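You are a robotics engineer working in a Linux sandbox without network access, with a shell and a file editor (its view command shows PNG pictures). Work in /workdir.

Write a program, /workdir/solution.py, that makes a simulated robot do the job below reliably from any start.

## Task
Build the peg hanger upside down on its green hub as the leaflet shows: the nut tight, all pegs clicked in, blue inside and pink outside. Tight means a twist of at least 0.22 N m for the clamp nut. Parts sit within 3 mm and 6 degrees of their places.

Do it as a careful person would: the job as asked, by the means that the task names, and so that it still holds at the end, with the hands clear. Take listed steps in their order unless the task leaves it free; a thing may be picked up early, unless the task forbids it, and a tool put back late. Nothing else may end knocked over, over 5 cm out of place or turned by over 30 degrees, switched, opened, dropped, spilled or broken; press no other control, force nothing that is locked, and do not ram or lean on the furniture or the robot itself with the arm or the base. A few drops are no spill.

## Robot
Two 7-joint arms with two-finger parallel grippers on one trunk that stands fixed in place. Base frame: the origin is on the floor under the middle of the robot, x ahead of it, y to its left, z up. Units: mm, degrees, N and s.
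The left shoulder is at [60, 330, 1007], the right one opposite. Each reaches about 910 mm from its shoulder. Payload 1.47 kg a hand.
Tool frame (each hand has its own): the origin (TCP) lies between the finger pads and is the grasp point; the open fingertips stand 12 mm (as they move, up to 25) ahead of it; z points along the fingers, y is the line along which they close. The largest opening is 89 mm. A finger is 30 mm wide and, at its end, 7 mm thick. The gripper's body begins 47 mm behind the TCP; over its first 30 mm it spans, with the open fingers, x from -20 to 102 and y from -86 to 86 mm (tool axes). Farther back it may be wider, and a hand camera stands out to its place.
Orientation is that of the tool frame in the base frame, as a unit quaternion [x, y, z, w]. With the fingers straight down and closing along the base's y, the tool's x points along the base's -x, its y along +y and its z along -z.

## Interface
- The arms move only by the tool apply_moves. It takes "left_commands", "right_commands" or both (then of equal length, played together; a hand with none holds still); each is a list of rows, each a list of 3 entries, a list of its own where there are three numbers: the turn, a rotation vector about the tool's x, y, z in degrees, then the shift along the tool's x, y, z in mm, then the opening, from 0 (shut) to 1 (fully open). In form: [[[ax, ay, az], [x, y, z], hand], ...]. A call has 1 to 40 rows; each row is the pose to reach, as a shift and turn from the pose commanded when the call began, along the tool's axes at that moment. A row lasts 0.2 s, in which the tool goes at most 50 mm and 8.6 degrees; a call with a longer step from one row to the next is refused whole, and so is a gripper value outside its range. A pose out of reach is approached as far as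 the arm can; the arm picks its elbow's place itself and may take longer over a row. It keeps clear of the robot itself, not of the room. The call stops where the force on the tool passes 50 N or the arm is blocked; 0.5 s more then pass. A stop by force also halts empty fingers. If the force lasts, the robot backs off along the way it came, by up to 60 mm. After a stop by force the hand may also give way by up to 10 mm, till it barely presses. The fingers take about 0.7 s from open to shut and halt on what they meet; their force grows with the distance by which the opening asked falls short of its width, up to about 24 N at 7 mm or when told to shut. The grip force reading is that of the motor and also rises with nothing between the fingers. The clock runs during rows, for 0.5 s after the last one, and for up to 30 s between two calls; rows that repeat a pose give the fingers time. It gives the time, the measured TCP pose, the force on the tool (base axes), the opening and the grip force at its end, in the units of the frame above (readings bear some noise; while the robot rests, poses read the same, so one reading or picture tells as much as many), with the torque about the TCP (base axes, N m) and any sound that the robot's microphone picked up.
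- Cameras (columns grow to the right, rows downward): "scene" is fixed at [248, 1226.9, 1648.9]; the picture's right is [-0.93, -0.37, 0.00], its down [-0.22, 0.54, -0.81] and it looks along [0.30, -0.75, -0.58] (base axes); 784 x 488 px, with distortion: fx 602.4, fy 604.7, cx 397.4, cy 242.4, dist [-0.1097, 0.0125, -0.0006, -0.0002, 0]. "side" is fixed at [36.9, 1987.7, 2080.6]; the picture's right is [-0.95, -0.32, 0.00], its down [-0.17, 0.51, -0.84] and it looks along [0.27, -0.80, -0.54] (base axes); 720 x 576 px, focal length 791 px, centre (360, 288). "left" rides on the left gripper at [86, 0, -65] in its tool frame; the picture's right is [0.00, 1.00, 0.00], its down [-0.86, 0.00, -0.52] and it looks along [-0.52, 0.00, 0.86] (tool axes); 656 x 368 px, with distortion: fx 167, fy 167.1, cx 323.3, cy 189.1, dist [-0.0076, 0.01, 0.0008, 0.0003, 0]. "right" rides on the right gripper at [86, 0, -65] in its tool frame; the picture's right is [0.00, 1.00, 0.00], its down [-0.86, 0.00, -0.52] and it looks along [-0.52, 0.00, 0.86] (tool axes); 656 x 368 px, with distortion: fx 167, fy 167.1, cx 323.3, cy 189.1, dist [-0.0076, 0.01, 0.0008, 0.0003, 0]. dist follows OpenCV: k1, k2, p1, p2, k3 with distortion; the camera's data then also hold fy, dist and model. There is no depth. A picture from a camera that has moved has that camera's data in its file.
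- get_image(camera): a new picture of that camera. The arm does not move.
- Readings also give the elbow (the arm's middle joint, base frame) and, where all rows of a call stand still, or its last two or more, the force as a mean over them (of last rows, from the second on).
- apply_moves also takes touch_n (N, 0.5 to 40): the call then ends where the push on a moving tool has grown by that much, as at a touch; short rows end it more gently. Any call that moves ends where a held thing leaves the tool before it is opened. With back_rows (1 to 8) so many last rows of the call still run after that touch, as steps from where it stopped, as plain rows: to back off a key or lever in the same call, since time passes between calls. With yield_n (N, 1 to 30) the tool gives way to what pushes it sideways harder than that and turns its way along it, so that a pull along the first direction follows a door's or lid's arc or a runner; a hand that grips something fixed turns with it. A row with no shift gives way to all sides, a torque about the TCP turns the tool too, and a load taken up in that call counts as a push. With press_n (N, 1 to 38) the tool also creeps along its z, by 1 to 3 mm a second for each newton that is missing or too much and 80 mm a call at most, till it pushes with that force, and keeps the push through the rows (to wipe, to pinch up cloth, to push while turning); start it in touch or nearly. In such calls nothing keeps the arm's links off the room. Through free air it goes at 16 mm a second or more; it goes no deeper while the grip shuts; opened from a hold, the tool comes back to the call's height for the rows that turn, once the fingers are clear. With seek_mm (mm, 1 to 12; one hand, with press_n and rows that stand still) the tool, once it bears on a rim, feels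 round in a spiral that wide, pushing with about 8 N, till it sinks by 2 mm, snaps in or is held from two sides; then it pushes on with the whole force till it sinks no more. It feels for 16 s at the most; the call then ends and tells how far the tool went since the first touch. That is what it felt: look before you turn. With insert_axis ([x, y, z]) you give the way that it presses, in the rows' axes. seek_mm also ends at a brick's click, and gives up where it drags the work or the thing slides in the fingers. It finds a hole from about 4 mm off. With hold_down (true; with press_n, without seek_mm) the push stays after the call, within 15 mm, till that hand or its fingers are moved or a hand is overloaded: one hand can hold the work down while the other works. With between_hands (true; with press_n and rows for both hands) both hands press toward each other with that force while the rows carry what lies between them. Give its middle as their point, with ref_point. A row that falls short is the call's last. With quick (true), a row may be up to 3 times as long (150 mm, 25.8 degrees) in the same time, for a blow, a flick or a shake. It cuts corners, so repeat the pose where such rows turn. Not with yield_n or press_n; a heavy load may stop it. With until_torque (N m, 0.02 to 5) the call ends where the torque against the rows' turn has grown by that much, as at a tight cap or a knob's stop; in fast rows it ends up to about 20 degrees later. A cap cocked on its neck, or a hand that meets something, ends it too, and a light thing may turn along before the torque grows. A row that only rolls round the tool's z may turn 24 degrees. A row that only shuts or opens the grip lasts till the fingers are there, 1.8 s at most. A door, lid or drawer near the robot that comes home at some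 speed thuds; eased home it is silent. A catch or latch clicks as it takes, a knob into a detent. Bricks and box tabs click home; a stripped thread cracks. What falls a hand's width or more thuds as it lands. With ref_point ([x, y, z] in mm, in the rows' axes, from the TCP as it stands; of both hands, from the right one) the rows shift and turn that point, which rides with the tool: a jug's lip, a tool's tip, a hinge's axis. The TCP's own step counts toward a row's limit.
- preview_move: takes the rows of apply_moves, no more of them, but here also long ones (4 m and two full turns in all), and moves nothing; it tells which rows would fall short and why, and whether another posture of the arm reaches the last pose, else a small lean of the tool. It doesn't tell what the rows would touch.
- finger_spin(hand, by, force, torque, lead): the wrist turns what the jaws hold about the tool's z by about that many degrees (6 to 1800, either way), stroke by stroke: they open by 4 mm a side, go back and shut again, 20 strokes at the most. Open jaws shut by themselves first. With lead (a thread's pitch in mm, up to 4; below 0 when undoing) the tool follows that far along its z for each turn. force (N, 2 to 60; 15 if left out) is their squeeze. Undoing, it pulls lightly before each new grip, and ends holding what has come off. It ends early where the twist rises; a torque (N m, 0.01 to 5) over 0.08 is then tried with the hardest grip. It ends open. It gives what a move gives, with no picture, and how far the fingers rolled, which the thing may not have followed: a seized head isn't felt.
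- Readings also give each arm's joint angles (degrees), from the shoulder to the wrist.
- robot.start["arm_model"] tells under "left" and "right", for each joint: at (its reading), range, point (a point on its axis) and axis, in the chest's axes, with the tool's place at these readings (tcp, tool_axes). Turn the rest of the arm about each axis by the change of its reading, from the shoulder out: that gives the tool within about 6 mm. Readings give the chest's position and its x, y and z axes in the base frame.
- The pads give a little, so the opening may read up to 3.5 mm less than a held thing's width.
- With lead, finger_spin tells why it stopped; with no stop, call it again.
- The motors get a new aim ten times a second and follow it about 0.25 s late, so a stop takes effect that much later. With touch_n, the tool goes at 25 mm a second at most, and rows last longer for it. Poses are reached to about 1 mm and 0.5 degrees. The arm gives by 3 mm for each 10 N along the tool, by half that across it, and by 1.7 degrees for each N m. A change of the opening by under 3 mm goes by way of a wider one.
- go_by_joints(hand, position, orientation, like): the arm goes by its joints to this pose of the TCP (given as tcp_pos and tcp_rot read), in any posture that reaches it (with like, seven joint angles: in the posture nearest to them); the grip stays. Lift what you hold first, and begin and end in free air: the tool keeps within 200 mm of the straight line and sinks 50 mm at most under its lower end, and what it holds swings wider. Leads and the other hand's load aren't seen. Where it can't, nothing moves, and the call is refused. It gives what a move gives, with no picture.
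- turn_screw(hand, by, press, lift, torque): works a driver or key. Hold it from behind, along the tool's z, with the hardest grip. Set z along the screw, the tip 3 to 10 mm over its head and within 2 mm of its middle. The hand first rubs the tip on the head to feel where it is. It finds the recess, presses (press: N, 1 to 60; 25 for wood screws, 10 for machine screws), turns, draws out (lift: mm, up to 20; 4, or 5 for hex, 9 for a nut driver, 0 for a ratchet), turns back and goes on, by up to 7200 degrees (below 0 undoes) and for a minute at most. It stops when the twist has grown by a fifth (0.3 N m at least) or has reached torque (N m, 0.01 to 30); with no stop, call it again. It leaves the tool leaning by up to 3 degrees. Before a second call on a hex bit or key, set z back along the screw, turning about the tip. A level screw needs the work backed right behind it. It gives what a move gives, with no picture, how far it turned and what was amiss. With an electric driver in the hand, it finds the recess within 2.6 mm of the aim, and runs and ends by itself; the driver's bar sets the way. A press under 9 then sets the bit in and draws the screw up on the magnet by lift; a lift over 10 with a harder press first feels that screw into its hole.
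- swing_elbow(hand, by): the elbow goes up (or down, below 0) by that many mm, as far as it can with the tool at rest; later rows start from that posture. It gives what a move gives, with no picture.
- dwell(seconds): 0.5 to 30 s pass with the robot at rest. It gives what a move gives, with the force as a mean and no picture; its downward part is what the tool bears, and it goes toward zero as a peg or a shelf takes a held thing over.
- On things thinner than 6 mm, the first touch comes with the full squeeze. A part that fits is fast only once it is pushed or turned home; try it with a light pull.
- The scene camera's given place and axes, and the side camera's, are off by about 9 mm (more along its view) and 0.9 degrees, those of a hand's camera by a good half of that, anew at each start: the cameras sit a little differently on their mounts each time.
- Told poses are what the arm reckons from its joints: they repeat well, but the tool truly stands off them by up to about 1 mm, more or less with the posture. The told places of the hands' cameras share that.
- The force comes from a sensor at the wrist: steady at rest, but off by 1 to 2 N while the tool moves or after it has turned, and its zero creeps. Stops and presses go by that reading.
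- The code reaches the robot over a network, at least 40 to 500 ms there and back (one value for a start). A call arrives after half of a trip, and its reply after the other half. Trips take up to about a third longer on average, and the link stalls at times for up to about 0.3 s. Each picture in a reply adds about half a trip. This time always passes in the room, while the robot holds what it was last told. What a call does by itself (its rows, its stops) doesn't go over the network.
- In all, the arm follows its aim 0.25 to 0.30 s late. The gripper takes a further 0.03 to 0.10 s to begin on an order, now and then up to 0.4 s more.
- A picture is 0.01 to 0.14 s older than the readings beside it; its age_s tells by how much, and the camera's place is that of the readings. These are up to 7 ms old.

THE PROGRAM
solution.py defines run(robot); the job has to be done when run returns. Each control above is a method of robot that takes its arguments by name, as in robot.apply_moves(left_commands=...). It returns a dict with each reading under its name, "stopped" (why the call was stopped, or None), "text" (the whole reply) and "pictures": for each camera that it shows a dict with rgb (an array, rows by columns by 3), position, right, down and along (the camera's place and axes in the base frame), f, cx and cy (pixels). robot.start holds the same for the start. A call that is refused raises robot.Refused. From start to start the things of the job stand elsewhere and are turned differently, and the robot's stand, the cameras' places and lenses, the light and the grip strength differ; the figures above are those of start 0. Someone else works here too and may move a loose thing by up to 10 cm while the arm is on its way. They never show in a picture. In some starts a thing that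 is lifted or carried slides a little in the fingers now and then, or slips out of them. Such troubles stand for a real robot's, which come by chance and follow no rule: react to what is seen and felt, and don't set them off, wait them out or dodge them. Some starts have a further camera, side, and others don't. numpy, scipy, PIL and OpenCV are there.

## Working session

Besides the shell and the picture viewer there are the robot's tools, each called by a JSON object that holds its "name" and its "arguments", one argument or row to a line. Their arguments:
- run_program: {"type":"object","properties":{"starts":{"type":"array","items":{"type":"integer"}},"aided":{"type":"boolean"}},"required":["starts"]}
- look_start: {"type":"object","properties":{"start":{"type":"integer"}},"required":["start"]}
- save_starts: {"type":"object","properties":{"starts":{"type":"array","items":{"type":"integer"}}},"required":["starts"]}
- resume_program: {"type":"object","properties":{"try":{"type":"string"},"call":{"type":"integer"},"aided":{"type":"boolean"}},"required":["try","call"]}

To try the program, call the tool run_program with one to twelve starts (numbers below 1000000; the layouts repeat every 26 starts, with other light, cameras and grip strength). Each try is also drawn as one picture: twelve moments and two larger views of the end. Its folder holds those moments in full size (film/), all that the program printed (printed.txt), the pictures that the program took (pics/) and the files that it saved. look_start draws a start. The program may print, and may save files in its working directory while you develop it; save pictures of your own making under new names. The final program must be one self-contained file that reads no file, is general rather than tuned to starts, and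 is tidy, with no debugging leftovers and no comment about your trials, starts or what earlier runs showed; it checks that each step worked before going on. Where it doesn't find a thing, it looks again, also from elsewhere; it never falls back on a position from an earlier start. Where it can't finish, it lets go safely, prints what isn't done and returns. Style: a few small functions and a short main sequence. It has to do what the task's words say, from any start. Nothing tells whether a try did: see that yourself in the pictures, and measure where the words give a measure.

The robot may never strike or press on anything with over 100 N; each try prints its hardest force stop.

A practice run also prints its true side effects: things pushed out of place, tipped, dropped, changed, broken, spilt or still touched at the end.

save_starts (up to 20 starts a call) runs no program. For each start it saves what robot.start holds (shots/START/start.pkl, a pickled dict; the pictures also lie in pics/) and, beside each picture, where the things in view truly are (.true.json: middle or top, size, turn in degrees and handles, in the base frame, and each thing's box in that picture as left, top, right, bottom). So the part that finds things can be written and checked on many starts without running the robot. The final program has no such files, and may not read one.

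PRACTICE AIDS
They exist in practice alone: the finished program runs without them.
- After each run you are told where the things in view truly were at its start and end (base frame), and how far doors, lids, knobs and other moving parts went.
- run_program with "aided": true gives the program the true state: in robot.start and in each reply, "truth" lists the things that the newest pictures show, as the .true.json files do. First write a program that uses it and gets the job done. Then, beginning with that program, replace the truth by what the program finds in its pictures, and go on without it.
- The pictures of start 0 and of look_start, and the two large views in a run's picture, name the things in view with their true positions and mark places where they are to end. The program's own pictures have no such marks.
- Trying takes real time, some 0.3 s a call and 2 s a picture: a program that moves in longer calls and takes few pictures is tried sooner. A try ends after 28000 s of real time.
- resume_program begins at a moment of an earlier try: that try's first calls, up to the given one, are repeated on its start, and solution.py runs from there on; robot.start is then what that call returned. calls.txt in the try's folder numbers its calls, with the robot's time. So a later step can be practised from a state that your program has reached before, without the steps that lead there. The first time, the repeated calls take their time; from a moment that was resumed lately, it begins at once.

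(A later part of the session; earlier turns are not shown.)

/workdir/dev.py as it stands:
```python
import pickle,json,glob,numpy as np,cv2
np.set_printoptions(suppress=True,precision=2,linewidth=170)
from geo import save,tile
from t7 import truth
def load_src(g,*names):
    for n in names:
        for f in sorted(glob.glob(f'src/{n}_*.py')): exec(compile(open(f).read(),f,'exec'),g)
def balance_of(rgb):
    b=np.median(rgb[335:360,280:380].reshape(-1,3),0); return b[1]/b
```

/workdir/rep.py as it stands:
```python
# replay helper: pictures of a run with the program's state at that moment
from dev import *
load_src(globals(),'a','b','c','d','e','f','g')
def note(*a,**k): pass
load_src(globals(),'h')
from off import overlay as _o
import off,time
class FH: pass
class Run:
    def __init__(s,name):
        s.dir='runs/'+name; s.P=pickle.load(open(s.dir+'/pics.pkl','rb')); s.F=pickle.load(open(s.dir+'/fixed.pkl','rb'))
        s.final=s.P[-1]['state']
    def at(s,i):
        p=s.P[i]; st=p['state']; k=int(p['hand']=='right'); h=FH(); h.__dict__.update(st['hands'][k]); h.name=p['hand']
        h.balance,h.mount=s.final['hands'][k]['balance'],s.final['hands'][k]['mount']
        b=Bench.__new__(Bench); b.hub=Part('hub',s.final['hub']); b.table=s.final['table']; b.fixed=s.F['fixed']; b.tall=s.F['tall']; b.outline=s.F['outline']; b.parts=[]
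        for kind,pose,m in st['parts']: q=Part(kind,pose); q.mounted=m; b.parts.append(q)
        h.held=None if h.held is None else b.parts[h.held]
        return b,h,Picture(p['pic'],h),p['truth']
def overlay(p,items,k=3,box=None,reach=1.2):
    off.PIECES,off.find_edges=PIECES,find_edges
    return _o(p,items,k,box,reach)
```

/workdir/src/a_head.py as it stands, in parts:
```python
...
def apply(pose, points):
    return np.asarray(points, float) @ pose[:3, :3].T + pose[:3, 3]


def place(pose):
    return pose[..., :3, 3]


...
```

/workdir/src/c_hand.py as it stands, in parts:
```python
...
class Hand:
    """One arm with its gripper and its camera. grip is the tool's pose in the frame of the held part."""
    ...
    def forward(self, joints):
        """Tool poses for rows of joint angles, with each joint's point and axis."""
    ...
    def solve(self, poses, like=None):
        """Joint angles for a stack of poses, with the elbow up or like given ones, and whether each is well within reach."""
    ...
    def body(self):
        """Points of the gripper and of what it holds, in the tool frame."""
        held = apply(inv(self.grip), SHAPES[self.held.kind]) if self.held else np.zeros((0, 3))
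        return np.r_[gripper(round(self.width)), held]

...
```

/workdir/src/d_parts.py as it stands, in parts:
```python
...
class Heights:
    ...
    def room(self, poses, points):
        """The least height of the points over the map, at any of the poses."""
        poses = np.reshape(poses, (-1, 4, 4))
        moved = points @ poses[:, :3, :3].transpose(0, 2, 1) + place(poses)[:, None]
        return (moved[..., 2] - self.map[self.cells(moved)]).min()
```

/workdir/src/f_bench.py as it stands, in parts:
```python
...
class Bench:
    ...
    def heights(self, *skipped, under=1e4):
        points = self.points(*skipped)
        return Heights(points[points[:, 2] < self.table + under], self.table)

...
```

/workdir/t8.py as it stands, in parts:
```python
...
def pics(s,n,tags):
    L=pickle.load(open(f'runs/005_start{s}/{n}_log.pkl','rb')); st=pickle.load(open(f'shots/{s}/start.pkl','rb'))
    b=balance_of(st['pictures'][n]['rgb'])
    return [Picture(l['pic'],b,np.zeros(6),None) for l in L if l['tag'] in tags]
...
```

```bash
cd /workdir; grep -n '#' runs/018_start4/trace.txt | cut -c1-260 | head -50; echo; grep -n '#' runs/018_start13/trace.txt | cut -c1-260 | head -60
```

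```text
68:   # survey [643.4, -0.3, 794.21, 0.0, 0.0, -0.06] [array([ -2.4,  -3.4, -12. ,   0.3,   0. ,  -0.2]), array([  1.5,  -0.7, -10.5,   0.2,   0.3,   0.1])] 
70:   # PLAN arm left at [826.5  49.5 720.7] grip [62.   0.   5.6] tilt -12 side 180 slant [0. 0. 0.] exit [0. 0. 0.] goal [ 621.1  -16.4  794.2 -144.1]
75:   # last look arm [0.36, 0.34, 0.0, 0.0, 0.0, -0.07] [0.98, 1.0, 1.0, 1.0] ERR [ 0.3 -0.6  0.7] yaw -0.2 tilt 0
83:   # in hand [-0.31, 0.88, -0.68, -0.0, 0.2, -0.04] [0.37, 1.0, 0.31, 1.0] ERR [ 0.6 -0.6  1. ] yaw -0.2 tilt 0
84:   # host [-0.01, -0.54, 0.0, 0.0, 0.0, 0.0] [0.78, 0.06, 0.06, 0.03, 0.0, 0.78]
90:   # sits arm 1 [0.63, 0.56, 0.96, 0.0, 0.0, 0.19] [0.91, 1.0, 1.0, 1.0] ERR [ 0.2 -0.5  1.2] yaw 0.1 tilt 0
91:   # PLAN arm right at [637.5 187.  720.7] grip [62.   0.   2.5] tilt 0 side 180 slant [ 0.  0. -0.] exit [0. 0. 0.] goal [651.9 -26.5 794.2 -72.1]
97:   # last look arm [-0.79, -0.27, 0.0, 0.0, 0.0, -0.21] [0.92, 1.0, 1.0, 1.0] ERR [ 1.4 -0.3  0.7] yaw 0.2 tilt 0
105:   # in hand [0.26, 0.26, -0.2, -0.0, 0.07, 0.04] [0.39, 1.0, 0.69, 1.0] ERR [ 0.4 -0.6  1.1] yaw -0.1 tilt 1
106:   # host [-0.0, 0.2, 0.0, 0.0, 0.0, 0.0] [0.31, 0.66, 0.0, 0.0, 0.26, 0.0]
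112:   # sits arm 1 [0.16, 0.22, 0.63, 0.0, 0.0, -0.19] [0.87, 1.0, 1.0, 1.0] ERR [0.4 0.1 0.8] yaw -0.3 tilt 0
113:   # PLAN arm left at [472.  164.8 720.7] grip [42.   0.   5.6] tilt 12 side 180 slant [-0.  0.  0.] exit [0. 0. 0.] goal [670.9  -0.3 794.2  -0.1]
119:   # last look arm [-0.12, 0.05, 0.0, 0.0, 0.0, -0.04] [0.99, 1.0, 1.0, 1.0] ERR [ 1.1 -0.8  0.7] yaw 0.4 tilt 0
127:   # in hand [0.75, -0.39, -0.41, 0.0, 0.17, -0.09] [0.31, 1.0, 1.0, 1.0] ERR [-0.1 -0.7  1.4] yaw 0.1 tilt 0
128:   # host [-0.38, -0.35, 0.0, 0.0, 0.0, 0.0] [0.62, 0.0, 0.58, 0.0, 0.0, 0.18]
134:   # sits arm 1 [-0.22, -0.9, 1.47, 0.0, 0.0, -0.17] [0.94, 1.0, 1.0, 1.0] ERR [-0.8 -0.5  1.7] yaw -0.2 tilt 0
135:   # PLAN arm left at [691.5 365.4 720.7] grip [52.   0.   2.5] tilt 0 side 180 slant [0. 0. 0.] exit [0. 0. 0.] goal [651.9  25.8 794.2  71.9]
140:   # last look arm [-0.49, -0.26, 0.0, 0.0, 0.0, 0.0] [0.89, 1.0, 1.0, 1.0] ERR [-0.  -1.1  0.7] yaw -0.1 tilt 0
148:   # in hand [1.44, -0.23, -0.24, -0.0, 0.05, -0.08] [0.38, 1.0, 1.0, 1.0] ERR [-0.3 -0.3  1. ] yaw -0.1 tilt 0
149:   # host [0.22, -0.53, 0.0, 0.0, 0.0, 0.0] [0.53, 0.0, 0.0, 0.02, 0.0, 0.0]
155:   # sits arm 1 [-0.56, -0.82, 0.8, 0.0, 0.0, -0.19] [0.97, 1.0, 1.0, 1.0] ERR [ 0.4 -0.8  1. ] yaw -0.3 tilt 0
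156:   # PLAN arm left at [827.6 391.3 720.7] grip [52.   0.   8.6] tilt -24 side 180 slant [-0. -0. -0.] exit [0. 0. 0.] goal [621.2  15.9 794.2 143.9]
161:   # last look arm [-0.01, -0.1, 0.0, 0.0, 0.0, -0.07] [0.99, 1.0, 1.0, 1.0] ERR [-0.1 -1.   0.7] yaw 0.3 tilt 0
169:   # in hand [1.4, 0.76, 0.17, -0.0, 0.37, 0.0] [0.33, 1.0, 1.0, 0.0] ERR [ 0.3 -1.3  1. ] yaw -0.3 tilt 0
170:   # host [-0.32, -0.31, 0.0, 0.0, 0.0, 0.0] [0.4, 0.27, 0.38, 0.0, 0.36, 0.28]
176:   # sits arm 1 [-0.25, 0.06, 0.72, 0.0, 0.0, -0.16] [0.98, 1.0, 1.0, 1.0] ERR [ 0.7 -1.   0.9] yaw -0.2 tilt 0
184:   # sits arm 3 [0.04, -0.06, 0.7, 0.0, 0.0, -0.06] [1.0, 1.0, 1.0, 1.0] ERR [ 0.5 -0.8  0.9] yaw -0.3 tilt 0
185:   # sits arm 3 [0.05, -0.09, 0.26, 0.0, 0.0, -0.01] [0.96, 1.0, 1.0, 1.0] ERR [ 0.7 -0.9  0.5] yaw -0.2 tilt 0
186:   # sits arm 3 [-0.7, -0.2, 0.61, 0.0, 0.0, 0.15] [1.0, 1.0, 1.0, 1.0] ERR [ 0.8 -1.   0.8] yaw 0.3 tilt 0
187:   # sits arm 3 [-0.04, -0.14, 1.36, 0.0, 0.0, 0.02] [1.0, 1.0, 1.0, 1.0] ERR [ 0.3 -0.9  1.6] yaw -0.2 tilt 0
188:   # sits arm 3 [0.28, 0.15, 1.07, 0.0, 0.0, -0.24] [1.0, 1.0, 1.0, 1.0] ERR [ 0.5 -0.6  1.3] yaw -0.5 tilt 0
189:   # PLAN nut left at [ 519.  -198.9  720.7] grip [0.  0.  6.5] tilt 0 side 0 slant [  0.   0. -15.] exit [0. 0. 0.] goal [643.4  -0.3 806.2  -0.1]
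193:   # last look nut [-0.55, -0.16, 0.0, 0.0, 0.0, 0.0] [0.77, 0.81] ERR [-0.5 -1.1  0.7] yaw 16.0 tilt 0
201:   # in hand nut ERR [-0.3 -0.5  0.7] yaw 0.9 tilt 0
202:   # host [0.2, -0.24, 0.0, 0.0, 0.0, 0.0] [0.21, 0.1, 0.02, 0.06, 0.0, 0.21]
212:   # sits nut 1 [-0.13, 0.23, 0.72, 0.0, 0.0, 0.0] [0.24, 0.56] ERR [ 0.3 -0.1  0.9] yaw 18.9 tilt 0
220:   # sits arm 3 [0.06, 1.58, 0.79, 0.0, 0.0, 1.51] [0.81, 0.0, 1.0, 1.0] ERR [ 0.3 -0.7  1. ] yaw 0.2 tilt 0
221:   # sits arm 3 [-0.54, 0.73, 0.05, 0.0, 0.0, 0.91] [0.79, 0.0, 1.0, 1.0] ERR [ 0.1 -0.7  0.3] yaw -0.3 tilt 0
222:   # sits arm 3 [-0.51, -0.02, 0.18, 0.0, 0.0, 1.69] [0.8, 0.0, 1.0, 1.0] ERR [ 0.4 -1.3  0.4] yaw -0.0 tilt 0
223:   # sits arm 3 [0.23, -0.04, 0.47, 0.0, 0.0, 2.26] [0.82, 0.0, 1.0, 1.0] ERR [ 0.8 -1.3  0.7] yaw 0.0 tilt 0
224:   # sits arm 3 [-0.53, 1.06, 0.37, 0.0, 0.0, 1.76] [0.8, 0.0, 1.0, 1.0] ERR [ 0.9 -0.5  0.6] yaw 0.3 tilt 0
225:   # sits nut 3 [-1.85, 0.9, 11.79, 0.0, 0.0, 2.5] [0.25, 0.06] ERR [-1.6  0.8 12. ] yaw 21.4 tilt 0
236:   # sits nut 4 [0.45, -0.95, 0.77, 0.0, 0.0, 0.0] [0.34, 0.12] ERR [ 0.7 -1.   1. ] yaw 18.9 tilt 0
237:   # TROUBLE a clamp nut isn't in its place
290:   # survey 
292:   # TROUBLE no clamp nut is found within reach
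342:   # survey 
344:   # TROUBLE no clamp nut is found within reach
394:   # survey 
396:   # TROUBLE no clamp nut is found within reach

67:   # survey [642.98, 150.35, 794.53, 0.0, 0.0, -0.04] [array([-2.9,  5.9,  5.9,  0.1,  0.3,  0.1]), array([-3.3, -2. , -9.5, -0.2,  0.2,  0. ])] 
69:   # PLAN arm left at [564.4 299.1 721. ] grip [52.   0.   2.5] tilt 0 side 180 slant [ 0.  0. -0.] exit [0. 0. 0.] goal [651.5 124.2 794.5 -72. ]
74:   # last look arm [0.0, 0.0, 0.0, 0.0, 0.0, -0.0] [0.0, 0.0, 0.0, 0.0] ERR [58.4  4.9  1. ] yaw 1.8 tilt 0
75:   # TROUBLE the hanger arm isn't where it was
96:   # survey 
98:   # PLAN arm left at [504.3 293.5 721. ] grip [52.   0.   2.5] tilt 0 side 180 slant [0. 0. 0.] exit [0. 0. 0.] goal [651.5 124.2 794.5 -72. ]
103:   # last look arm [-0.9, -0.29, 0.0, 0.0, 0.0, -0.21] [0.99, 1.0, 1.0, 1.0] ERR [ 1.3 -0.2  1. ] yaw -0.5 tilt 0
111:   # in hand [-1.44, -0.15, 0.19, 0.0, -0.04, 0.36] [0.31, 1.0, 1.0, 1.0] ERR [-0.1 -0.6  1.4] yaw -0.4 tilt 0
112:   # host [0.1, -0.82, 0.0, 0.0, 0.0, -0.0] [0.26, 0.63, 0.0, 0.0, 0.64, 0.0]
118:   # sits arm 1 [0.9, 0.34, 0.39, 0.0, 0.0, 0.19] [0.99, 0.94, 1.0, 1.0] ERR [-0.2 -0.8  0.9] yaw 0.1 tilt 0
119:   # PLAN arm left at [773.8 336.3 721. ] grip [52.   0.   2.5] tilt 0 side 180 slant [0. 0. 0.] exit [0. 0. 0.] goal [651.5 176.5 794.5  72. ]
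124:   # last look arm [1.14, -1.13, 0.0, 0.0, 0.0, 0.0] [0.99, 1.0, 1.0, 1.0] ERR [ 1.1 -0.1  1. ] yaw -0.6 tilt 0
132:   # in hand [-0.44, -0.98, 0.28, -0.0, -0.06, 0.11] [0.4, 0.61, 0.88, 1.0] ERR [0.9 0.5 0.5] yaw -0.2 tilt 0
133:   # host [0.57, -0.37, 0.0, 0.0, 0.0, -0.0] [0.4, 0.63, 0.0, 0.04, 0.0, 0.0]
139:   # sits arm 1 [-0.42, -0.67, -0.07, 0.0, 0.0, 0.41] [0.76, 1.0, 1.0, 1.0] ERR [1.1 0.3 0.5] yaw -0.6 tilt 0
140:   # PLAN arm left at [614.1 396.4 721. ] grip [52.   0.   2.5] tilt 0 side 180 slant [ 0.  0. -0.] exit [0. 0. 0.] goal [ 620.7  134.2  794.5 -144. ]
145:   # last look arm [0.32, -0.38, 0.0, 0.0, 0.0, -0.05] [0.98, 1.0, 1.0, 1.0] ERR [ 0.6 -0.7  1. ] yaw -0.3 tilt 0
153:   # in hand [-0.29, 0.04, -0.43, 0.0, -0.06, 0.28] [0.34, 1.0, 1.0, 1.0] ERR [ 0.5 -0.3  1.1] yaw -0.1 tilt 0
154:   # host [0.12, -0.98, 0.0, 0.0, 0.0, -0.0] [0.42, 0.0, 0.0, 0.0, 0.0, 0.37]
160:   # sits arm 1 [0.08, 0.16, 0.17, 0.0, 0.0, 0.06] [0.94, 1.0, 1.0, 1.0] ERR [-0.  -0.1  0.7] yaw 0.0 tilt 0
161:   # PLAN arm left at [713.2 391.8 721. ] grip [52.   0.   2.5] tilt 0 side 180 slant [-0.  0.  0.] exit [0. 0. 0.] goal [670.5 150.3 794.5  -0. ]
166:   # last look arm [0.88, -0.61, 0.0, 0.0, 0.0, -0.05] [1.0, 1.0, 1.0, 1.0] ERR [ 0.9 -0.3  1. ] yaw -0.0 tilt 0
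174:   # in hand [-1.07, -0.65, 0.57, -0.0, 0.14, 0.18] [0.42, 1.0, 0.94, 1.0] ERR [ 1.1 -0.8  0.6] yaw -0.4 tilt 0
175:   # host [0.6, -0.78, 0.0, 0.0, 0.0, -0.0] [0.21, 0.0, 0.08, 0.0, 0.0, 0.29]
181:   # sits arm 1 [1.06, -0.72, 0.07, 0.0, 0.0, 0.18] [0.94, 1.0, 1.0, 1.0] ERR [ 1.  -0.2  0.6] yaw 0.1 tilt 0
182:   # PLAN arm left at [671.8 428.4 721. ] grip [52.   0.   2.5] tilt 0 side 180 slant [-0.  0. -0.] exit [0. 0. 0.] goal [620.7 166.5 794.5 144. ]
187:   # last look arm [0.81, -0.49, 0.0, 0.0, 0.0, -0.06] [0.99, 1.0, 1.0, 1.0] ERR [ 0.4 -0.3  1. ] yaw -0.4 tilt 0
195:   # in hand [-0.68, -0.09, 0.36, -0.0, 0.12, 0.36] [0.4, 0.72, 1.0, 1.0] ERR [-0.1 -0.1  1. ] yaw -0.2 tilt 0
196:   # host [-0.63, -0.47, 0.0, 0.0, 0.0, -0.0] [0.22, 0.0, 0.02, 0.0, 0.28, 0.0]
202:   # sits arm 1 [0.18, 0.37, -0.04, 0.0, 0.0, -0.2] [0.93, 0.88, 1.0, 1.0] ERR [0.7 0.7 0.5] yaw -0.2 tilt 0
210:   # sits arm 3 [-1.06, 0.02, -0.09, 0.0, 0.0, -0.26] [1.0, 1.0, 1.0, 1.0] ERR [-0.  -0.5  0.4] yaw -0.1 tilt 0
211:   # sits arm 3 [-0.27, 0.21, -0.64, 0.0, 0.0, -0.18] [1.0, 1.0, 1.0, 1.0] ERR [ 1.1 -1.  -0.1] yaw 0.2 tilt 0
212:   # sits arm 3 [-0.16, 0.02, -0.58, 0.0, 0.0, 0.05] [1.0, 1.0, 1.0, 1.0] ERR [ 0.8  0.5 -0. ] yaw -0.2 tilt 0
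213:   # sits arm 3 [-0.32, -0.15, 0.34, 0.0, 0.0, 0.01] [0.89, 1.0, 0.88, 1.0] ERR [0.1 0.2 0.9] yaw 0.0 tilt 0
214:   # sits arm 3 [-0.45, -0.46, 0.18, 0.0, 0.0, 0.11] [1.0, 1.0, 1.0, 1.0] ERR [ 0.3 -0.4  0.7] yaw -0.7 tilt 0
215:   # PLAN nut right at [ 572.6 -345.   721. ] grip [0.  0.  6.5] tilt 0 side 0 slant [0. 0. 0.] exit [0. 0. 0.] goal None
220:   # last look nut [-0.44, 1.05, 0.0, 0.0, 0.0, 0.0] [0.75, 0.94] ERR [0.1 1.1 1. ] yaw 118.0 tilt 0
228:   # in hand nut ERR [0.8 0.3 1.1] yaw 118.3 tilt 0
232:   # PLAN nut left at [523.  -29.6 721. ] grip [0.  0.  6.5] tilt 0 side 0 slant [ 0.  0. -0.] exit [0. 0. 0.] goal [643.  150.4 806.5  -0. ]
238:   # last look nut [-0.48, -0.46, 0.0, 0.0, 0.0, -0.0] [0.8, 0.31] ERR [ 0.3 -0.2  1. ] yaw 118.0 tilt 0
246:   # in hand nut ERR [-0.4 -0.5  0.8] yaw 117.5 tilt 0
247:   # host [-0.36, -0.34, 0.0, 0.0, 0.0, -0.0] [0.28, 0.07, 0.0, 0.0, 0.0, 0.13]
256:   # sits nut 1 [0.39, 0.32, -0.21, 0.0, 0.0, -2.5] [0.33, 0.19] ERR [0.4 0.7 0.3] yaw 132.5 tilt 0
264:   # sits nut 3 [0.95, 0.04, 7.16, 0.0, 0.0, -0.0] [0.22, 0.06] ERR [0.9 0.4 7.7] yaw 135.0 tilt 0
275:   # sits nut 4 [0.52, -0.62, 0.97, 0.0, 0.0, -0.0] [0.32, 0.25] ERR [ 0.5 -0.3  1.5] yaw 135.0 tilt 0
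276:   # TROUBLE a clamp nut isn't in its place
326:   # survey 
328:   # TROUBLE no clamp nut is found within reach
378:   # survey 
380:   # TROUBLE no clamp nut is found within reach
430:   # survey 
432:   # TROUBLE no clamp nut is found within reach
481:   # survey 
483:   # TROUBLE no clamp nut is found within reach
533:   # survey 
535:   # TROUBLE no clamp nut is found within reach
585:   # survey 
587:   # TROUBLE no clamp nut is found within reach
636:   # survey 
```

```bash
cd /workdir && sed -n '67,68p;96,97p;215,256p;326,327p;378,379p;636,637p' runs/018_start13/trace.txt | cut -c1-330; grep -n 'heard' runs/018_start13/trace.txt | cut -c1-250
```

```text
   # survey [642.98, 150.35, 794.53, 0.0, 0.0, -0.04] [array([-2.9,  5.9,  5.9,  0.1,  0.3,  0.1]), array([-3.3, -2. , -9.5, -0.2,  0.2,  0. ])] 
     arm [714, 392, 84]; arm [672, 428, 92]; arm [775, 336, 93]; arm [614, 397, 91]; arm [564, 299, 120]; nut [572, -345, 0]; blue [676, -194, -3]; blue [532, -194, 4]; blue [628, -194, -7]; blue [628, -134, -2]; blue [532, -134, -3]; pink [725, -194, 1]; pink [724, -134, 3]; pink [676, -134, 2]; pink [580, -194, 1]; pink [579, 
   # survey 
     arm [713, 392, 84]; arm [774, 336, 92]; arm [672, 428, 92]; arm [614, 396, 91]; arm [504, 293, 118]; nut [573, -345, 0]; blue [676, -194, -2]; blue [532, -194, 3]; blue [628, -194, -6]; blue [531, -134, 2]; blue [628, -134, -1]; pink [725, -194, 2]; pink [724, -134, 3]; pink [676, -134, 1]; pink [580, -194, 2]; pink [580, -
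   # PLAN nut right at [ 572.6 -345.   721. ] grip [0.  0.  6.5] tilt 0 side 0 slant [0. 0. 0.] exit [0. 0. 0.] goal None
178 364.5 go_by l   [329.8, 520.1, 1057.3] F [-0.2, 0.0, -0.4] w 28.0  cpu 1.5
179 366.8 go_by r   [572.8, -344.6, 831.7] F [0.6, 0.5, -0.4] w 88.8  
180 368.4 apply r 4r  [572.8, -345.3, 783.4] F [0.5, 0.2, -0.8] w 45.6  
181 pic right 53 
   # last look nut [-0.44, 1.05, 0.0, 0.0, 0.0, 0.0] [0.75, 0.94] ERR [0.1 1.1 1. ] yaw 118.0 tilt 0
182 371.9 apply r 10r {'touch_n': 5} [572.0, -344.2, 751.7] F [0.1, -0.1, 0.0] w 45.6  
183 373.8 apply r 1r  [572.0, -344.3, 751.8] F [0.1, -0.2, -0.1] w 33.6  
184 376.7 apply r 10r  [572.5, -343.9, 831.2] F [0.1, 0.0, -0.3] w 33.6  
185 378.6 apply r 1r  [571.2, -343.5, 860.7] F [0.0, -0.1, -0.4] w 33.6  
186 380.6 go_by r   [523.0, -29.3, 861.1] F [0.1, 0.4, -0.5] w 33.6  
187 382.5 apply r 5r  [522.8, -30.0, 771.9] F [0.1, 0.3, -0.5] w 33.6  
188 pic right 54 
   # in hand nut ERR [0.8 0.3 1.1] yaw 118.3 tilt 0
189 386.5 apply r 14r {'touch_n': 3} [523.3, -29.6, 752.1] F [0.1, 0.0, 0.4] w 33.6 ['stopped in row 13 (right hand): TOUCH'] 
190 387.8 apply r 1r  [523.3, -29.6, 752.1] F [0.1, 0.0, 0.2] w 46.4  
191 389.1 apply r 2r  [523.4, -29.7, 768.9] F [0.4, -0.1, -0.1] w 46.4  
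   # PLAN nut left at [523.  -29.6 721. ] grip [0.  0.  6.5] tilt 0 side 0 slant [ 0.  0. -0.] exit [0. 0. 0.] goal [643.  150.4 806.5  -0. ]
192 390.8 apply r 2r  [522.9, -29.8, 813.7] F [0.0, -0.2, -0.2] w 46.4  
193 393.2 go_by r   [329.7, -520.2, 1057.0] F [0.3, 0.1, 0.0] w 46.4  
194 397.3 go_by l   [523.8, -30.1, 831.7] F [0.6, -0.4, 1.4] w 28.0  
195 399.0 apply l 4r  [522.4, -29.9, 783.6] F [0.3, -0.5, 1.3] w 46.1  
196 pic left 55 
   # last look nut [-0.48, -0.46, 0.0, 0.0, 0.0, -0.0] [0.8, 0.31] ERR [ 0.3 -0.2  1. ] yaw 118.0 tilt 0
197 402.3 apply l 9r {'touch_n': 5} [523.2, -29.8, 751.7] F [-0.1, -0.2, 0.1] w 46.1  
198 403.8 apply l 1r  [523.3, -29.9, 752.0] F [-0.1, 0.2, 2.5] w 33.6  
199 406.7 apply l 10r  [522.7, -29.7, 830.9] F [0.2, 0.1, -0.5] w 33.6  
200 408.1 apply l 2r  [523.1, -29.3, 875.4] F [-0.2, 0.1, -0.7] w 33.6  
201 411.2 go_by l   [643.5, 149.9, 875.8] F [0.1, 0.3, -2.1] w 33.6  
202 412.7 apply l 3r  [642.9, 150.5, 854.8] F [-0.2, 0.9, -1.9] w 33.6  
203 pic left 56 
   # in hand nut ERR [-0.4 -0.5  0.8] yaw 117.5 tilt 0
   # host [-0.36, -0.34, 0.0, 0.0, 0.0, -0.0] [0.28, 0.07, 0.0, 0.0, 0.0, 0.13]
204 415.7 apply l 10r {'touch_n': 3} [643.3, 150.5, 845.5] F [-0.1, 0.1, 0.5] w 33.6 ['stopped in row 8 (left hand): TOUCH'] 
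205 458.4 finge l  {'by': 720, 'force': 20, 'torque': 0.3, 'lead': 1.25} [643.0, 150.8, 844.0] F [1.0, -2.7, 6.9] w 50.4 ['fingers rolled: 720.0', 'strokes: 5'] 
206 510.1 finge l  {'by': 720, 'force': 20, 'torque': 0.3, 'lead': 1.25} [643.1, 150.4, 842.6] F [0.9, -2.7, 6.3] w 50.4 ['fingers rolled: 720.0', 'strokes: 5'] 
207 561.4 finge l  {'by': 720, 'force': 20, 'torque': 0.3, 'lead': 1.25} [643.4, 150.2, 841.0] F [0.8, -2.6, 6.7] w 49.9 ['fingers rolled: 720.0', 'strokes: 5'] 
208 582.8 finge l  {'by': 720, 'force': 20, 'torque': 0.3, 'lead': 1.25} [643.0, 150.4, 841.5] F [-0.2, -0.1, 0.0] w 49.6 ['fingers rolled: 20.0', 'strokes: 2', 'stopped: the twist at the wrist rose to the torque asked for'] 
209 584.5 apply l 1r  [643.0, 150.4, 841.5] F [-0.2, 0.0, 0.0] w 45.6  
210 585.9 apply l 2r  [642.8, 150.4, 858.6] F [0.0, -0.3, -0.1] w 45.6  
211 pic left 57 
   # sits nut 1 [0.39, 0.32, -0.21, 0.0, 0.0, -2.5] [0.33, 0.19] ERR [0.4 0.7 0.3] yaw 132.5 tilt 0
   # survey 
     blue [532, -135, -24]; blue [676, -194, -2]; blue [628, -195, -6]; blue [531, -194, 2]; blue [628, -134, 0]; pink [724, -194, 6]; pink [580, -194, -1]; pink [676, -133, 3]; pink [724, -134, 0]; pink [580, -134, -7]
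   # survey 
     blue [676, -194, 1]; blue [532, -135, -2]; blue [532, -194, 3]; blue [628, -194, -5]; blue [628, -134, -1]; pink [724, -193, 3]; pink [580, -194, 3]; pink [724, -133, 0]; pink [676, -133, 5]; pink [580, -134, -1]
   # survey 
     blue [532, -135, -7]; blue [532, -194, 4]; blue [678, -204, 20]; pink [724, -194, 0]; pink [724, -134, -1]; pink [676, -133, -16]; pink [580, -194, -1]; pink [574, -144, 84]
```

View /workdir/runs/018_start13/film.png

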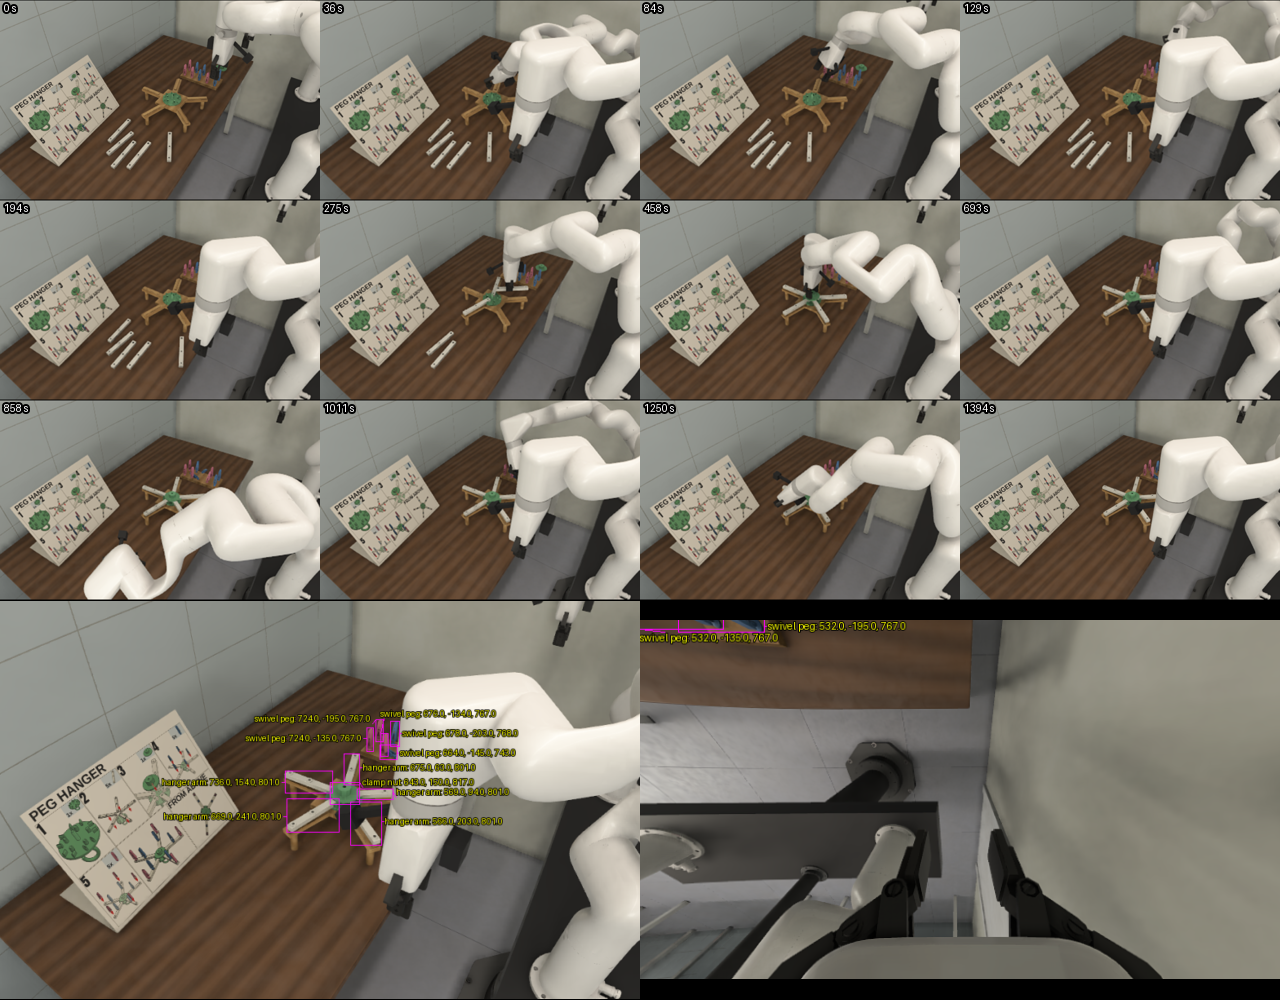

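```bash
cd /workdir && grep -A1 '# survey' runs/018_start13/trace.txt | grep -v '^--' | cut -c1-300 | tail -14; awk 'NR>=327 && NR<=380' runs/018_start13/trace.txt | cut -c1-170
```

```text
   # survey 
     blue [532, -135, -24]; blue [676, -194, -2]; blue [628, -195, -6]; blue [531, -194, 2]; blue [628, -134, 0]; pink [724, -194, 6]; pink [580, -194, -1]; pink [676, -133, 3]; pink [724, -134, 0]; pink [580, -134, -7]
   # survey 
     blue [676, -194, 1]; blue [532, -135, -2]; blue [532, -194, 3]; blue [628, -194, -5]; blue [628, -134, -1]; pink [724, -193, 3]; pink [580, -194, 3]; pink [724, -133, 0]; pink [676, -133, 5]; pink [580, -134, -1]
   # survey 
     blue [532, -194, 2]; blue [532, -135, -2]; blue [679, -204, 19]; pink [724, -194, 3]; pink [724, -134, 1]; pink [676, -133, -14]; pink [580, -194, -1]
   # survey 
     blue [532, -135, -20]; blue [532, -194, 3]; blue [678, -204, 16]; pink [724, -194, 2]; pink [676, -133, -12]; pink [580, -194, 0]; pink [724, -134, 1]; pink [576, -145, -19]
   # survey 
     blue [532, -134, -18]; blue [532, -194, 5]; blue [678, -203, 18]; pink [724, -194, 5]; pink [676, -133, -13]; pink [580, -194, 1]; pink [724, -134, 1]; pink [574, -144, 84]
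   # survey 
     blue [532, -135, -6]; blue [532, -194, 2]; blue [679, -204, 21]; pink [676, -133, -17]; pink [724, -194, 2]; pink [724, -134, 0]; pink [580, -194, 0]; pink [576, -145, -18]
   # survey 
     blue [532, -135, -7]; blue [532, -194, 4]; blue [678, -204, 20]; pink [724, -194, 0]; pink [724, -134, -1]; pink [676, -133, -16]; pink [580, -194, -1]; pink [574, -144, 84]
     blue [532, -135, -24]; blue [676, -194, -2]; blue [628, -195, -6]; blue [531, -194, 2]; blue [628, -134, 0]; pink [724, -194, 6]; pink [580, -194, -1]; pink [676, -1
   # TROUBLE no clamp nut is found within reach
278 734.9 go_by l   [538.2, 304.2, 911.3] F [-2.2, -1.0, 1.1] w 45.6  cpu 7.2
279 pic left 85 
280 739.1 go_by l   [622.1, 384.7, 867.4] F [0.8, -4.3, 2.6] w 45.6  
281 pic left 86 
282 743.3 go_by l   [574.2, 469.7, 961.8] F [-1.3, -1.4, 0.6] w 45.6  
283 pic left 87 
284 747.5 go_by l   [572.3, 567.5, 867.2] F [-3.8, -0.7, 2.8] w 45.6  
285 pic left 88 
286 751.0 go_by l   [329.5, 520.0, 1057.1] F [0.1, 0.1, -0.4] w 45.6  
287 753.8 go_by r   [549.4, -38.5, 911.0] F [-0.5, -0.8, -0.5] w 46.4  
288 pic right 89 
289 755.5 apply r 1r  [528.6, -50.2, 910.8] F [-0.5, -0.5, -0.2] w 46.4  
290 759.1 go_by r   [572.1, -92.6, 867.3] F [-0.1, -0.7, -0.5] w 46.4  
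291 pic right 90 
292 763.3 go_by r   [574.2, -190.3, 961.1] F [-0.5, -0.6, -0.3] w 46.4  
293 pic right 91 
294 767.5 go_by r   [621.4, -275.0, 867.2] F [-0.6, -0.7, -0.3] w 46.4  
295 pic right 92 
296 773.9 apply r 3r  [620.9, -274.7, 926.9] F [-0.9, -0.1, -0.3] w 46.4  cpu 4.4
297 777.4 go_by r   [711.9, -27.5, 927.4] F [-0.5, -0.5, -0.2] w 46.4  
298 778.9 apply r 3r  [712.1, -28.0, 871.7] F [-0.5, -0.4, 0.0] w 46.4  
299 pic right 93 
300 781.2 go_by r   [672.2, -302.7, 891.8] F [-0.9, -0.7, -0.4] w 46.4  
301 pic right 94 
302 785.7 go_by r   [533.3, -294.7, 901.1] F [-0.1, -0.5, -0.3] w 46.4  
303 pic right 95 
304 792.7 go_by r   [551.2, 15.6, 880.8] F [-0.7, -0.2, -0.2] w 46.4  
305 pic right 96 
306 795.5 go_by r   [623.2, -42.9, 860.0] F [-0.8, -0.8, -0.2] w 46.4  
307 pic right 97 
308 798.4 apply r 5r  [622.5, -42.5, 981.9] F [-0.9, -0.7, -0.3] w 46.4  
309 802.6 go_by r   [522.5, -12.5, 983.5] F [-0.4, -0.8, 0.1] w 46.4  
310 805.1 apply r 8r  [523.4, -12.0, 832.9] F [-0.1, -0.7, -0.1] w 46.4  
311 pic right 98 
312 809.8 go_by r   [329.0, -519.6, 1057.7] F [0.1, -0.6, -0.6] w 46.4  
313 812.7 go_by l   [706.1, 303.6, 871.7] F [-2.1, -1.8, 1.3] w 45.6  
314 pic left 99 
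315 814.9 go_by l   [676.9, 574.8, 891.8] F [-1.4, -1.9, 1.3] w 45.6  
316 pic left 100 
317 819.2 go_by l   [548.8, 612.0, 901.4] F [2.9, -3.8, 4.6] w 45.6  
318 pic left 101 
319 826.4 go_by l   [537.8, 302.6, 881.3] F [-1.6, -0.7, 4.6] w 45.6  
320 pic left 102 
321 829.0 go_by l   [555.7, 329.6, 829.6] F [-4.6, -1.2, 3.8] w 45.6  
322 pic left 103 
323 831.3 apply l 3r  [555.8, 329.4, 904.1] F [-4.5, -0.8, 3.7] w 45.6  
324 835.4 go_by l   [531.8, 249.4, 904.6] F [-2.8, -2.1, 2.4] w 45.6  
325 836.8 apply l 2r  [532.3, 249.6, 867.0] F [-2.7, -2.2, 2.3] w 45.6  
326 pic left 104 
   # survey 
     blue [676, -194, 1]; blue [532, -135, -2]; blue [532, -194, 3]; blue [628, -194, -5]; blue [628, -134, -1]; pink [724, -193, 3]; pink [580, -194, 3]; pink [724, -133
   # TROUBLE no clamp nut is found within reach
```

```bash
cd /workdir && awk 'NR>=381 && NR<=430' runs/018_start13/trace.txt | cut -c1-170 | grep -v ' pic '; python - <<'E'
import pickle,numpy as np
P=pickle.load(open('runs/018_start13/pics.pkl','rb'))
for i,p in enumerate(P):
    if i<100 or i>126: continue
    pg=[(tuple(np.round(t['centre']).astype(int).tolist())) for t in p['truth'] if t['name']=='swivel peg' and abs(t['centre'][2]-767)>.6]
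    print(i,p['n'],p['hand'],len([t for t in p['truth'] if t['name']=='swivel peg']),pg)
E
```

```text
327 845.6 go_by l   [539.4, 304.1, 911.6] F [-2.2, -1.2, 0.8] w 45.6  cpu 6.5
329 849.8 go_by l   [622.0, 384.7, 866.6] F [1.4, -4.3, 2.8] w 45.6  
331 854.0 go_by l   [574.6, 470.4, 961.6] F [-1.6, -1.8, 0.9] w 45.6  
333 858.2 go_by l   [572.6, 567.4, 867.0] F [-3.5, -0.9, 2.7] w 45.6  
335 861.7 go_by l   [329.6, 520.4, 1057.9] F [0.0, 0.2, 0.2] w 45.6  
336 864.5 go_by r   [548.9, -37.1, 910.6] F [-0.7, 0.0, -0.5] w 46.4  
338 866.2 apply r 1r  [532.3, -48.3, 911.0] F [0.0, -0.5, 0.0] w 46.4  
339 869.8 go_by r   [571.9, -92.7, 866.6] F [-0.6, -0.7, -0.1] w 46.4  
341 874.0 go_by r   [574.1, -190.7, 960.8] F [-0.6, -0.5, -0.5] w 46.4  
343 878.2 go_by r   [621.8, -274.9, 867.2] F [-0.9, -0.5, -0.4] w 46.4  
345 884.4 apply r 2r  [621.4, -275.8, 911.1] F [-0.8, -0.6, -0.7] w 46.4  cpu 4.4
346 888.0 go_by r   [712.0, -27.4, 912.6] F [-0.3, -0.4, -0.1] w 46.4  
347 889.5 apply r 3r  [711.7, -28.4, 871.5] F [-0.5, -0.3, -0.3] w 46.4  
349 891.8 go_by r   [672.3, -303.1, 891.3] F [-0.5, -0.6, -0.7] w 46.4  
351 896.2 go_by r   [533.3, -294.7, 901.0] F [-0.1, -0.4, -0.4] w 46.4  
353 903.3 go_by r   [550.5, 15.4, 881.4] F [-0.9, -0.5, -0.7] w 46.4  
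355 905.9 go_by r   [619.0, -27.2, 834.8] F [-1.1, -0.4, -0.3] w 46.4  
357 908.7 apply r 5r  [618.4, -27.2, 967.6] F [-1.1, -0.6, -0.8] w 46.4  
358 912.4 go_by r   [522.1, -12.7, 968.2] F [-0.9, -0.5, -0.3] w 46.4  
359 914.7 apply r 7r  [523.0, -12.0, 833.4] F [-0.5, -0.5, -0.2] w 46.4  
361 919.4 go_by r   [330.0, -519.5, 1057.2] F [-0.6, -0.6, -0.4] w 46.4  
362 922.2 go_by l   [706.0, 303.7, 871.4] F [-2.3, -1.6, 1.3] w 45.6  
364 924.5 go_by l   [676.5, 575.5, 891.8] F [-1.7, -1.8, 1.1] w 45.6  
366 928.9 go_by l   [549.5, 612.2, 900.9] F [2.5, -3.8, 4.7] w 45.6  
368 936.0 go_by l   [537.8, 302.3, 880.9] F [-1.8, -0.6, 4.4] w 45.6  
370 938.6 go_by l   [555.2, 329.9, 829.1] F [-4.6, -1.3, 3.4] w 45.6  
372 940.9 apply l 3r  [555.3, 329.6, 904.2] F [-4.4, -1.2, 3.6] w 45.6  
373 944.8 go_by l   [532.2, 249.6, 904.5] F [-2.9, -2.2, 1.9] w 45.6  
374 946.1 apply l 2r  [532.2, 249.5, 867.3] F [-2.8, -2.4, 2.0] w 45.6  
   # survey 
100 316 left 10 [(577, -144, 768), (641, -236, 735), (664, -145, 743), (678, -203, 768)]
101 318 left 10 [(577, -144, 768), (641, -236, 735), (664, -145, 743), (678, -203, 768)]
102 320 left 10 [(577, -144, 768), (641, -236, 735), (664, -145, 743), (678, -203, 768)]
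103 322 left 10 [(577, -144, 768), (641, -236, 735), (664, -145, 743), (678, -203, 768)]
104 326 left 10 [(577, -144, 768), (641, -236, 735), (664, -145, 743), (678, -203, 768)]
105 328 left 10 [(577, -144, 768), (641, -236, 735), (664, -145, 743), (678, -203, 768)]
106 330 left 10 [(577, -144, 768), (641, -236, 735), (664, -145, 743), (678, -203, 768)]
107 332 left 10 [(577, -144, 768), (641, -236, 735), (664, -145, 743), (678, -203, 768)]
108 334 left 10 [(577, -144, 768), (641, -236, 735), (664, -145, 743), (678, -203, 768)]
109 337 right 10 [(577, -144, 768), (641, -236, 735), (664, -145, 743), (678, -203, 768)]
110 340 right 10 [(577, -144, 768), (641, -236, 735), (664, -145, 743), (678, -203, 768)]
111 342 right 10 [(577, -144, 768), (641, -236, 735), (664, -145, 743), (678, -203, 768)]
112 344 right 10 [(577, -144, 768), (641, -236, 735), (664, -145, 743), (678, -203, 768)]
113 348 right 10 [(577, -144, 768), (641, -236, 735), (664, -145, 743), (678, -203, 768)]
114 350 right 10 [(577, -144, 768), (641, -236, 735), (664, -145, 743), (678, -203, 768)]
115 352 right 10 [(577, -144, 768), (641, -236, 735), (664, -145, 743), (678, -203, 768)]
116 354 right 10 [(577, -144, 768), (641, -236, 735), (664, -145, 743), (678, -203, 768)]
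117 356 right 10 [(577, -144, 768), (641, -236, 735), (664, -145, 743), (678, -203, 768)]
118 360 right 10 [(577, -144, 768), (641, -236, 735), (664, -145, 743), (678, -203, 768)]
119 363 left 10 [(577, -144, 768), (641, -236, 735), (664, -145, 743), (678, -203, 768)]
120 365 left 10 [(577, -144, 768), (641, -236, 735), (664, -145, 743), (678, -203, 768)]
121 367 left 10 [(577, -144, 768), (641, -236, 735), (664, -145, 743), (678, -203, 768)]
122 369 left 10 [(577, -144, 768), (641, -236, 735), (664, -145, 743), (678, -203, 768)]
123 371 left 10 [(577, -144, 768), (641, -236, 735), (664, -145, 743), (678, -203, 768)]
124 375 left 10 [(577, -144, 768), (641, -236, 735), (664, -145, 743), (678, -203, 768)]
125 377 left 10 [(577, -144, 768), (641, -236, 735), (664, -145, 743), (678, -203, 768)]
126 379 left 10 [(577, -144, 768), (641, -236, 735), (664, -145, 743), (678, -203, 768)]
```

```bash
cd /workdir && python - <<'E'
import pickle,numpy as np
P=pickle.load(open('runs/018_start13/pics.pkl','rb'))
for i,p in enumerate(P):
    if i<88 or i>100: continue
    pg=[(tuple(np.round(t['centre']).astype(int).tolist())) for t in p['truth'] if t['name']=='swivel peg' and abs(t['centre'][2]-767)>.6]
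    print(i,p['n'],p['hand'],len([t for t in p['truth'] if t['name']=='swivel peg']),pg, np.round(p['state']['hands'][1]['pose'][:3,2],2), np.round(p['state']['hands'][1]['pose'][:3,0],2))
E
sed -n '300,313p' runs/018_start13/calls.txt | cut -c1-400
```

```text
88 285 left 10 [] [ 0.  0. -1.] [1. 0. 0.]
89 288 right 10 [] [ 0.56  0.34 -0.76] [0.65 0.39 0.65]
90 291 right 10 [] [ 0.33 -0.7  -0.63] [ 0.27 -0.57  0.78]
91 293 right 10 [] [ 0.49  0.13 -0.86] [0.83 0.22 0.51]
92 295 right 10 [] [-0.07  0.78 -0.63] [-0.06  0.62  0.78]
93 299 right 10 [] [ 0.59  0.28 -0.76] [0.69 0.31 0.65]
94 301 right 10 [] [ 0.66  0.03 -0.75] [0.75 0.03 0.66]
95 303 right 10 [] [-0.26 -0.45 -0.86] [-0.43 -0.74  0.51]
96 305 right 10 [] [-0.48  0.19 -0.86] [-0.8   0.32  0.52]
97 307 right 10 [] [-0.16  0.88 -0.44] [0.   0.45 0.89]
98 311 right 10 [] [ 0.78  0.54 -0.32] [0.26 0.18 0.95]
99 314 left 10 [(577, -144, 768), (641, -236, 735), (664, -145, 743), (678, -203, 768)] [ 0. -0. -1.] [ 1. -0.  0.]
100 316 left 10 [(577, -144, 768), (641, -236, 735), (664, -145, 743), (678, -203, 768)] [ 0. -0. -1.] [ 1. -0.  0.]
300 781.2 s go_by_joints
301 781.6 s get_image
302 785.7 s go_by_joints
303 786.0 s get_image
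304 792.7 s go_by_joints
305 793.1 s get_image
306 795.5 s go_by_joints
307 795.9 s get_image
308 798.4 s apply_moves
309 802.6 s go_by_joints
310 805.1 s apply_moves
311 805.5 s get_image
312 809.8 s go_by_joints
313 812.7 s go_by_joints
```

```bash
cd /workdir && export OMP_NUM_THREADS=1 && cat > t36.py <<'E'
from rep import *
np.set_printoptions(suppress=True,precision=0,linewidth=200)
r=Run('018_start13'); b,h,p,t=r.at(98)
class R: start=pickle.load(open('shots/13/start.pkl','rb'))
R.start.setdefault('stopped',None); R.start.setdefault('text','')
H=Hand(R,'right'); H.pose=h.pose; H.width=h.width
print([(q.kind,place(q.pose).round()) for q in b.parts if not q.mounted])
j0,ok=H.solve(h.pose); j1,_=H.solve(H.home); print(j0,ok,j1)
tops=b.heights()
for s in np.linspace(0,1,21):
    j=j0+(j1-j0)*s; T=H.forward(j)[0][0]
    print(f'{s:.2f}',place(T),apply(T,H.body())[:,2].min().round(),tops.room(T,H.body()).round())
E
python t36.py
```

```text
[('blue', array([ 676., -194.,  728.])), ('blue', array([ 532., -135.,  728.])), ('blue', array([ 532., -194.,  728.])), ('blue', array([ 628., -194.,  728.])), ('blue', array([ 628., -134.,  728.])), ('pink', array([ 725., -194.,  728.])), ('pink', array([ 724., -133.,  728.])), ('pink', array([ 676., -133.,  728.])), ('pink', array([ 580., -194.,  728.])), ('pink', array([ 580., -134.,  728.]))]
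[[ 34.  43.   0. 139.  -0. -74.  -0.]] [ True] [[-35. -29.   0. 129.   0.  80. -35.]]
0.00 [523. -12. 833.] 803.0 82.0
0.05 [552. -35. 837.] 812.0 91.0
0.10 [578. -61. 842.] 817.0 40.0
0.15 [599. -90. 848.] 821.0 36.0
0.20 [ 617. -121.  856.] 827.0 24.0
0.25 [ 631. -155.  864.] 834.0 25.0
0.30 [ 640. -190.  873.] 842.0 59.0
0.35 [ 645. -226.  883.] 851.0 48.0
0.40 [ 644. -262.  894.] 861.0 101.0
0.45 [ 639. -298.  905.] 872.0 151.0
0.50 [ 629. -334.  917.] 884.0 163.0
0.55 [ 615. -367.  930.] 897.0 176.0
0.60 [ 596. -399.  943.] 910.0 189.0
0.65 [ 572. -428.  957.] 924.0 203.0
0.70 [ 545. -453.  970.] 939.0 218.0
0.75 [ 515. -476.  985.] 954.0 233.0
0.80 [ 482. -494.  999.] 969.0 248.0
0.85 [ 446. -507. 1014.] 985.0 264.0
0.90 [ 408. -517. 1028.] 1001.0 280.0
0.95 [ 369. -521. 1043.] 1017.0 296.0
1.00 [ 330. -520. 1057.] 1033.0 312.0
```

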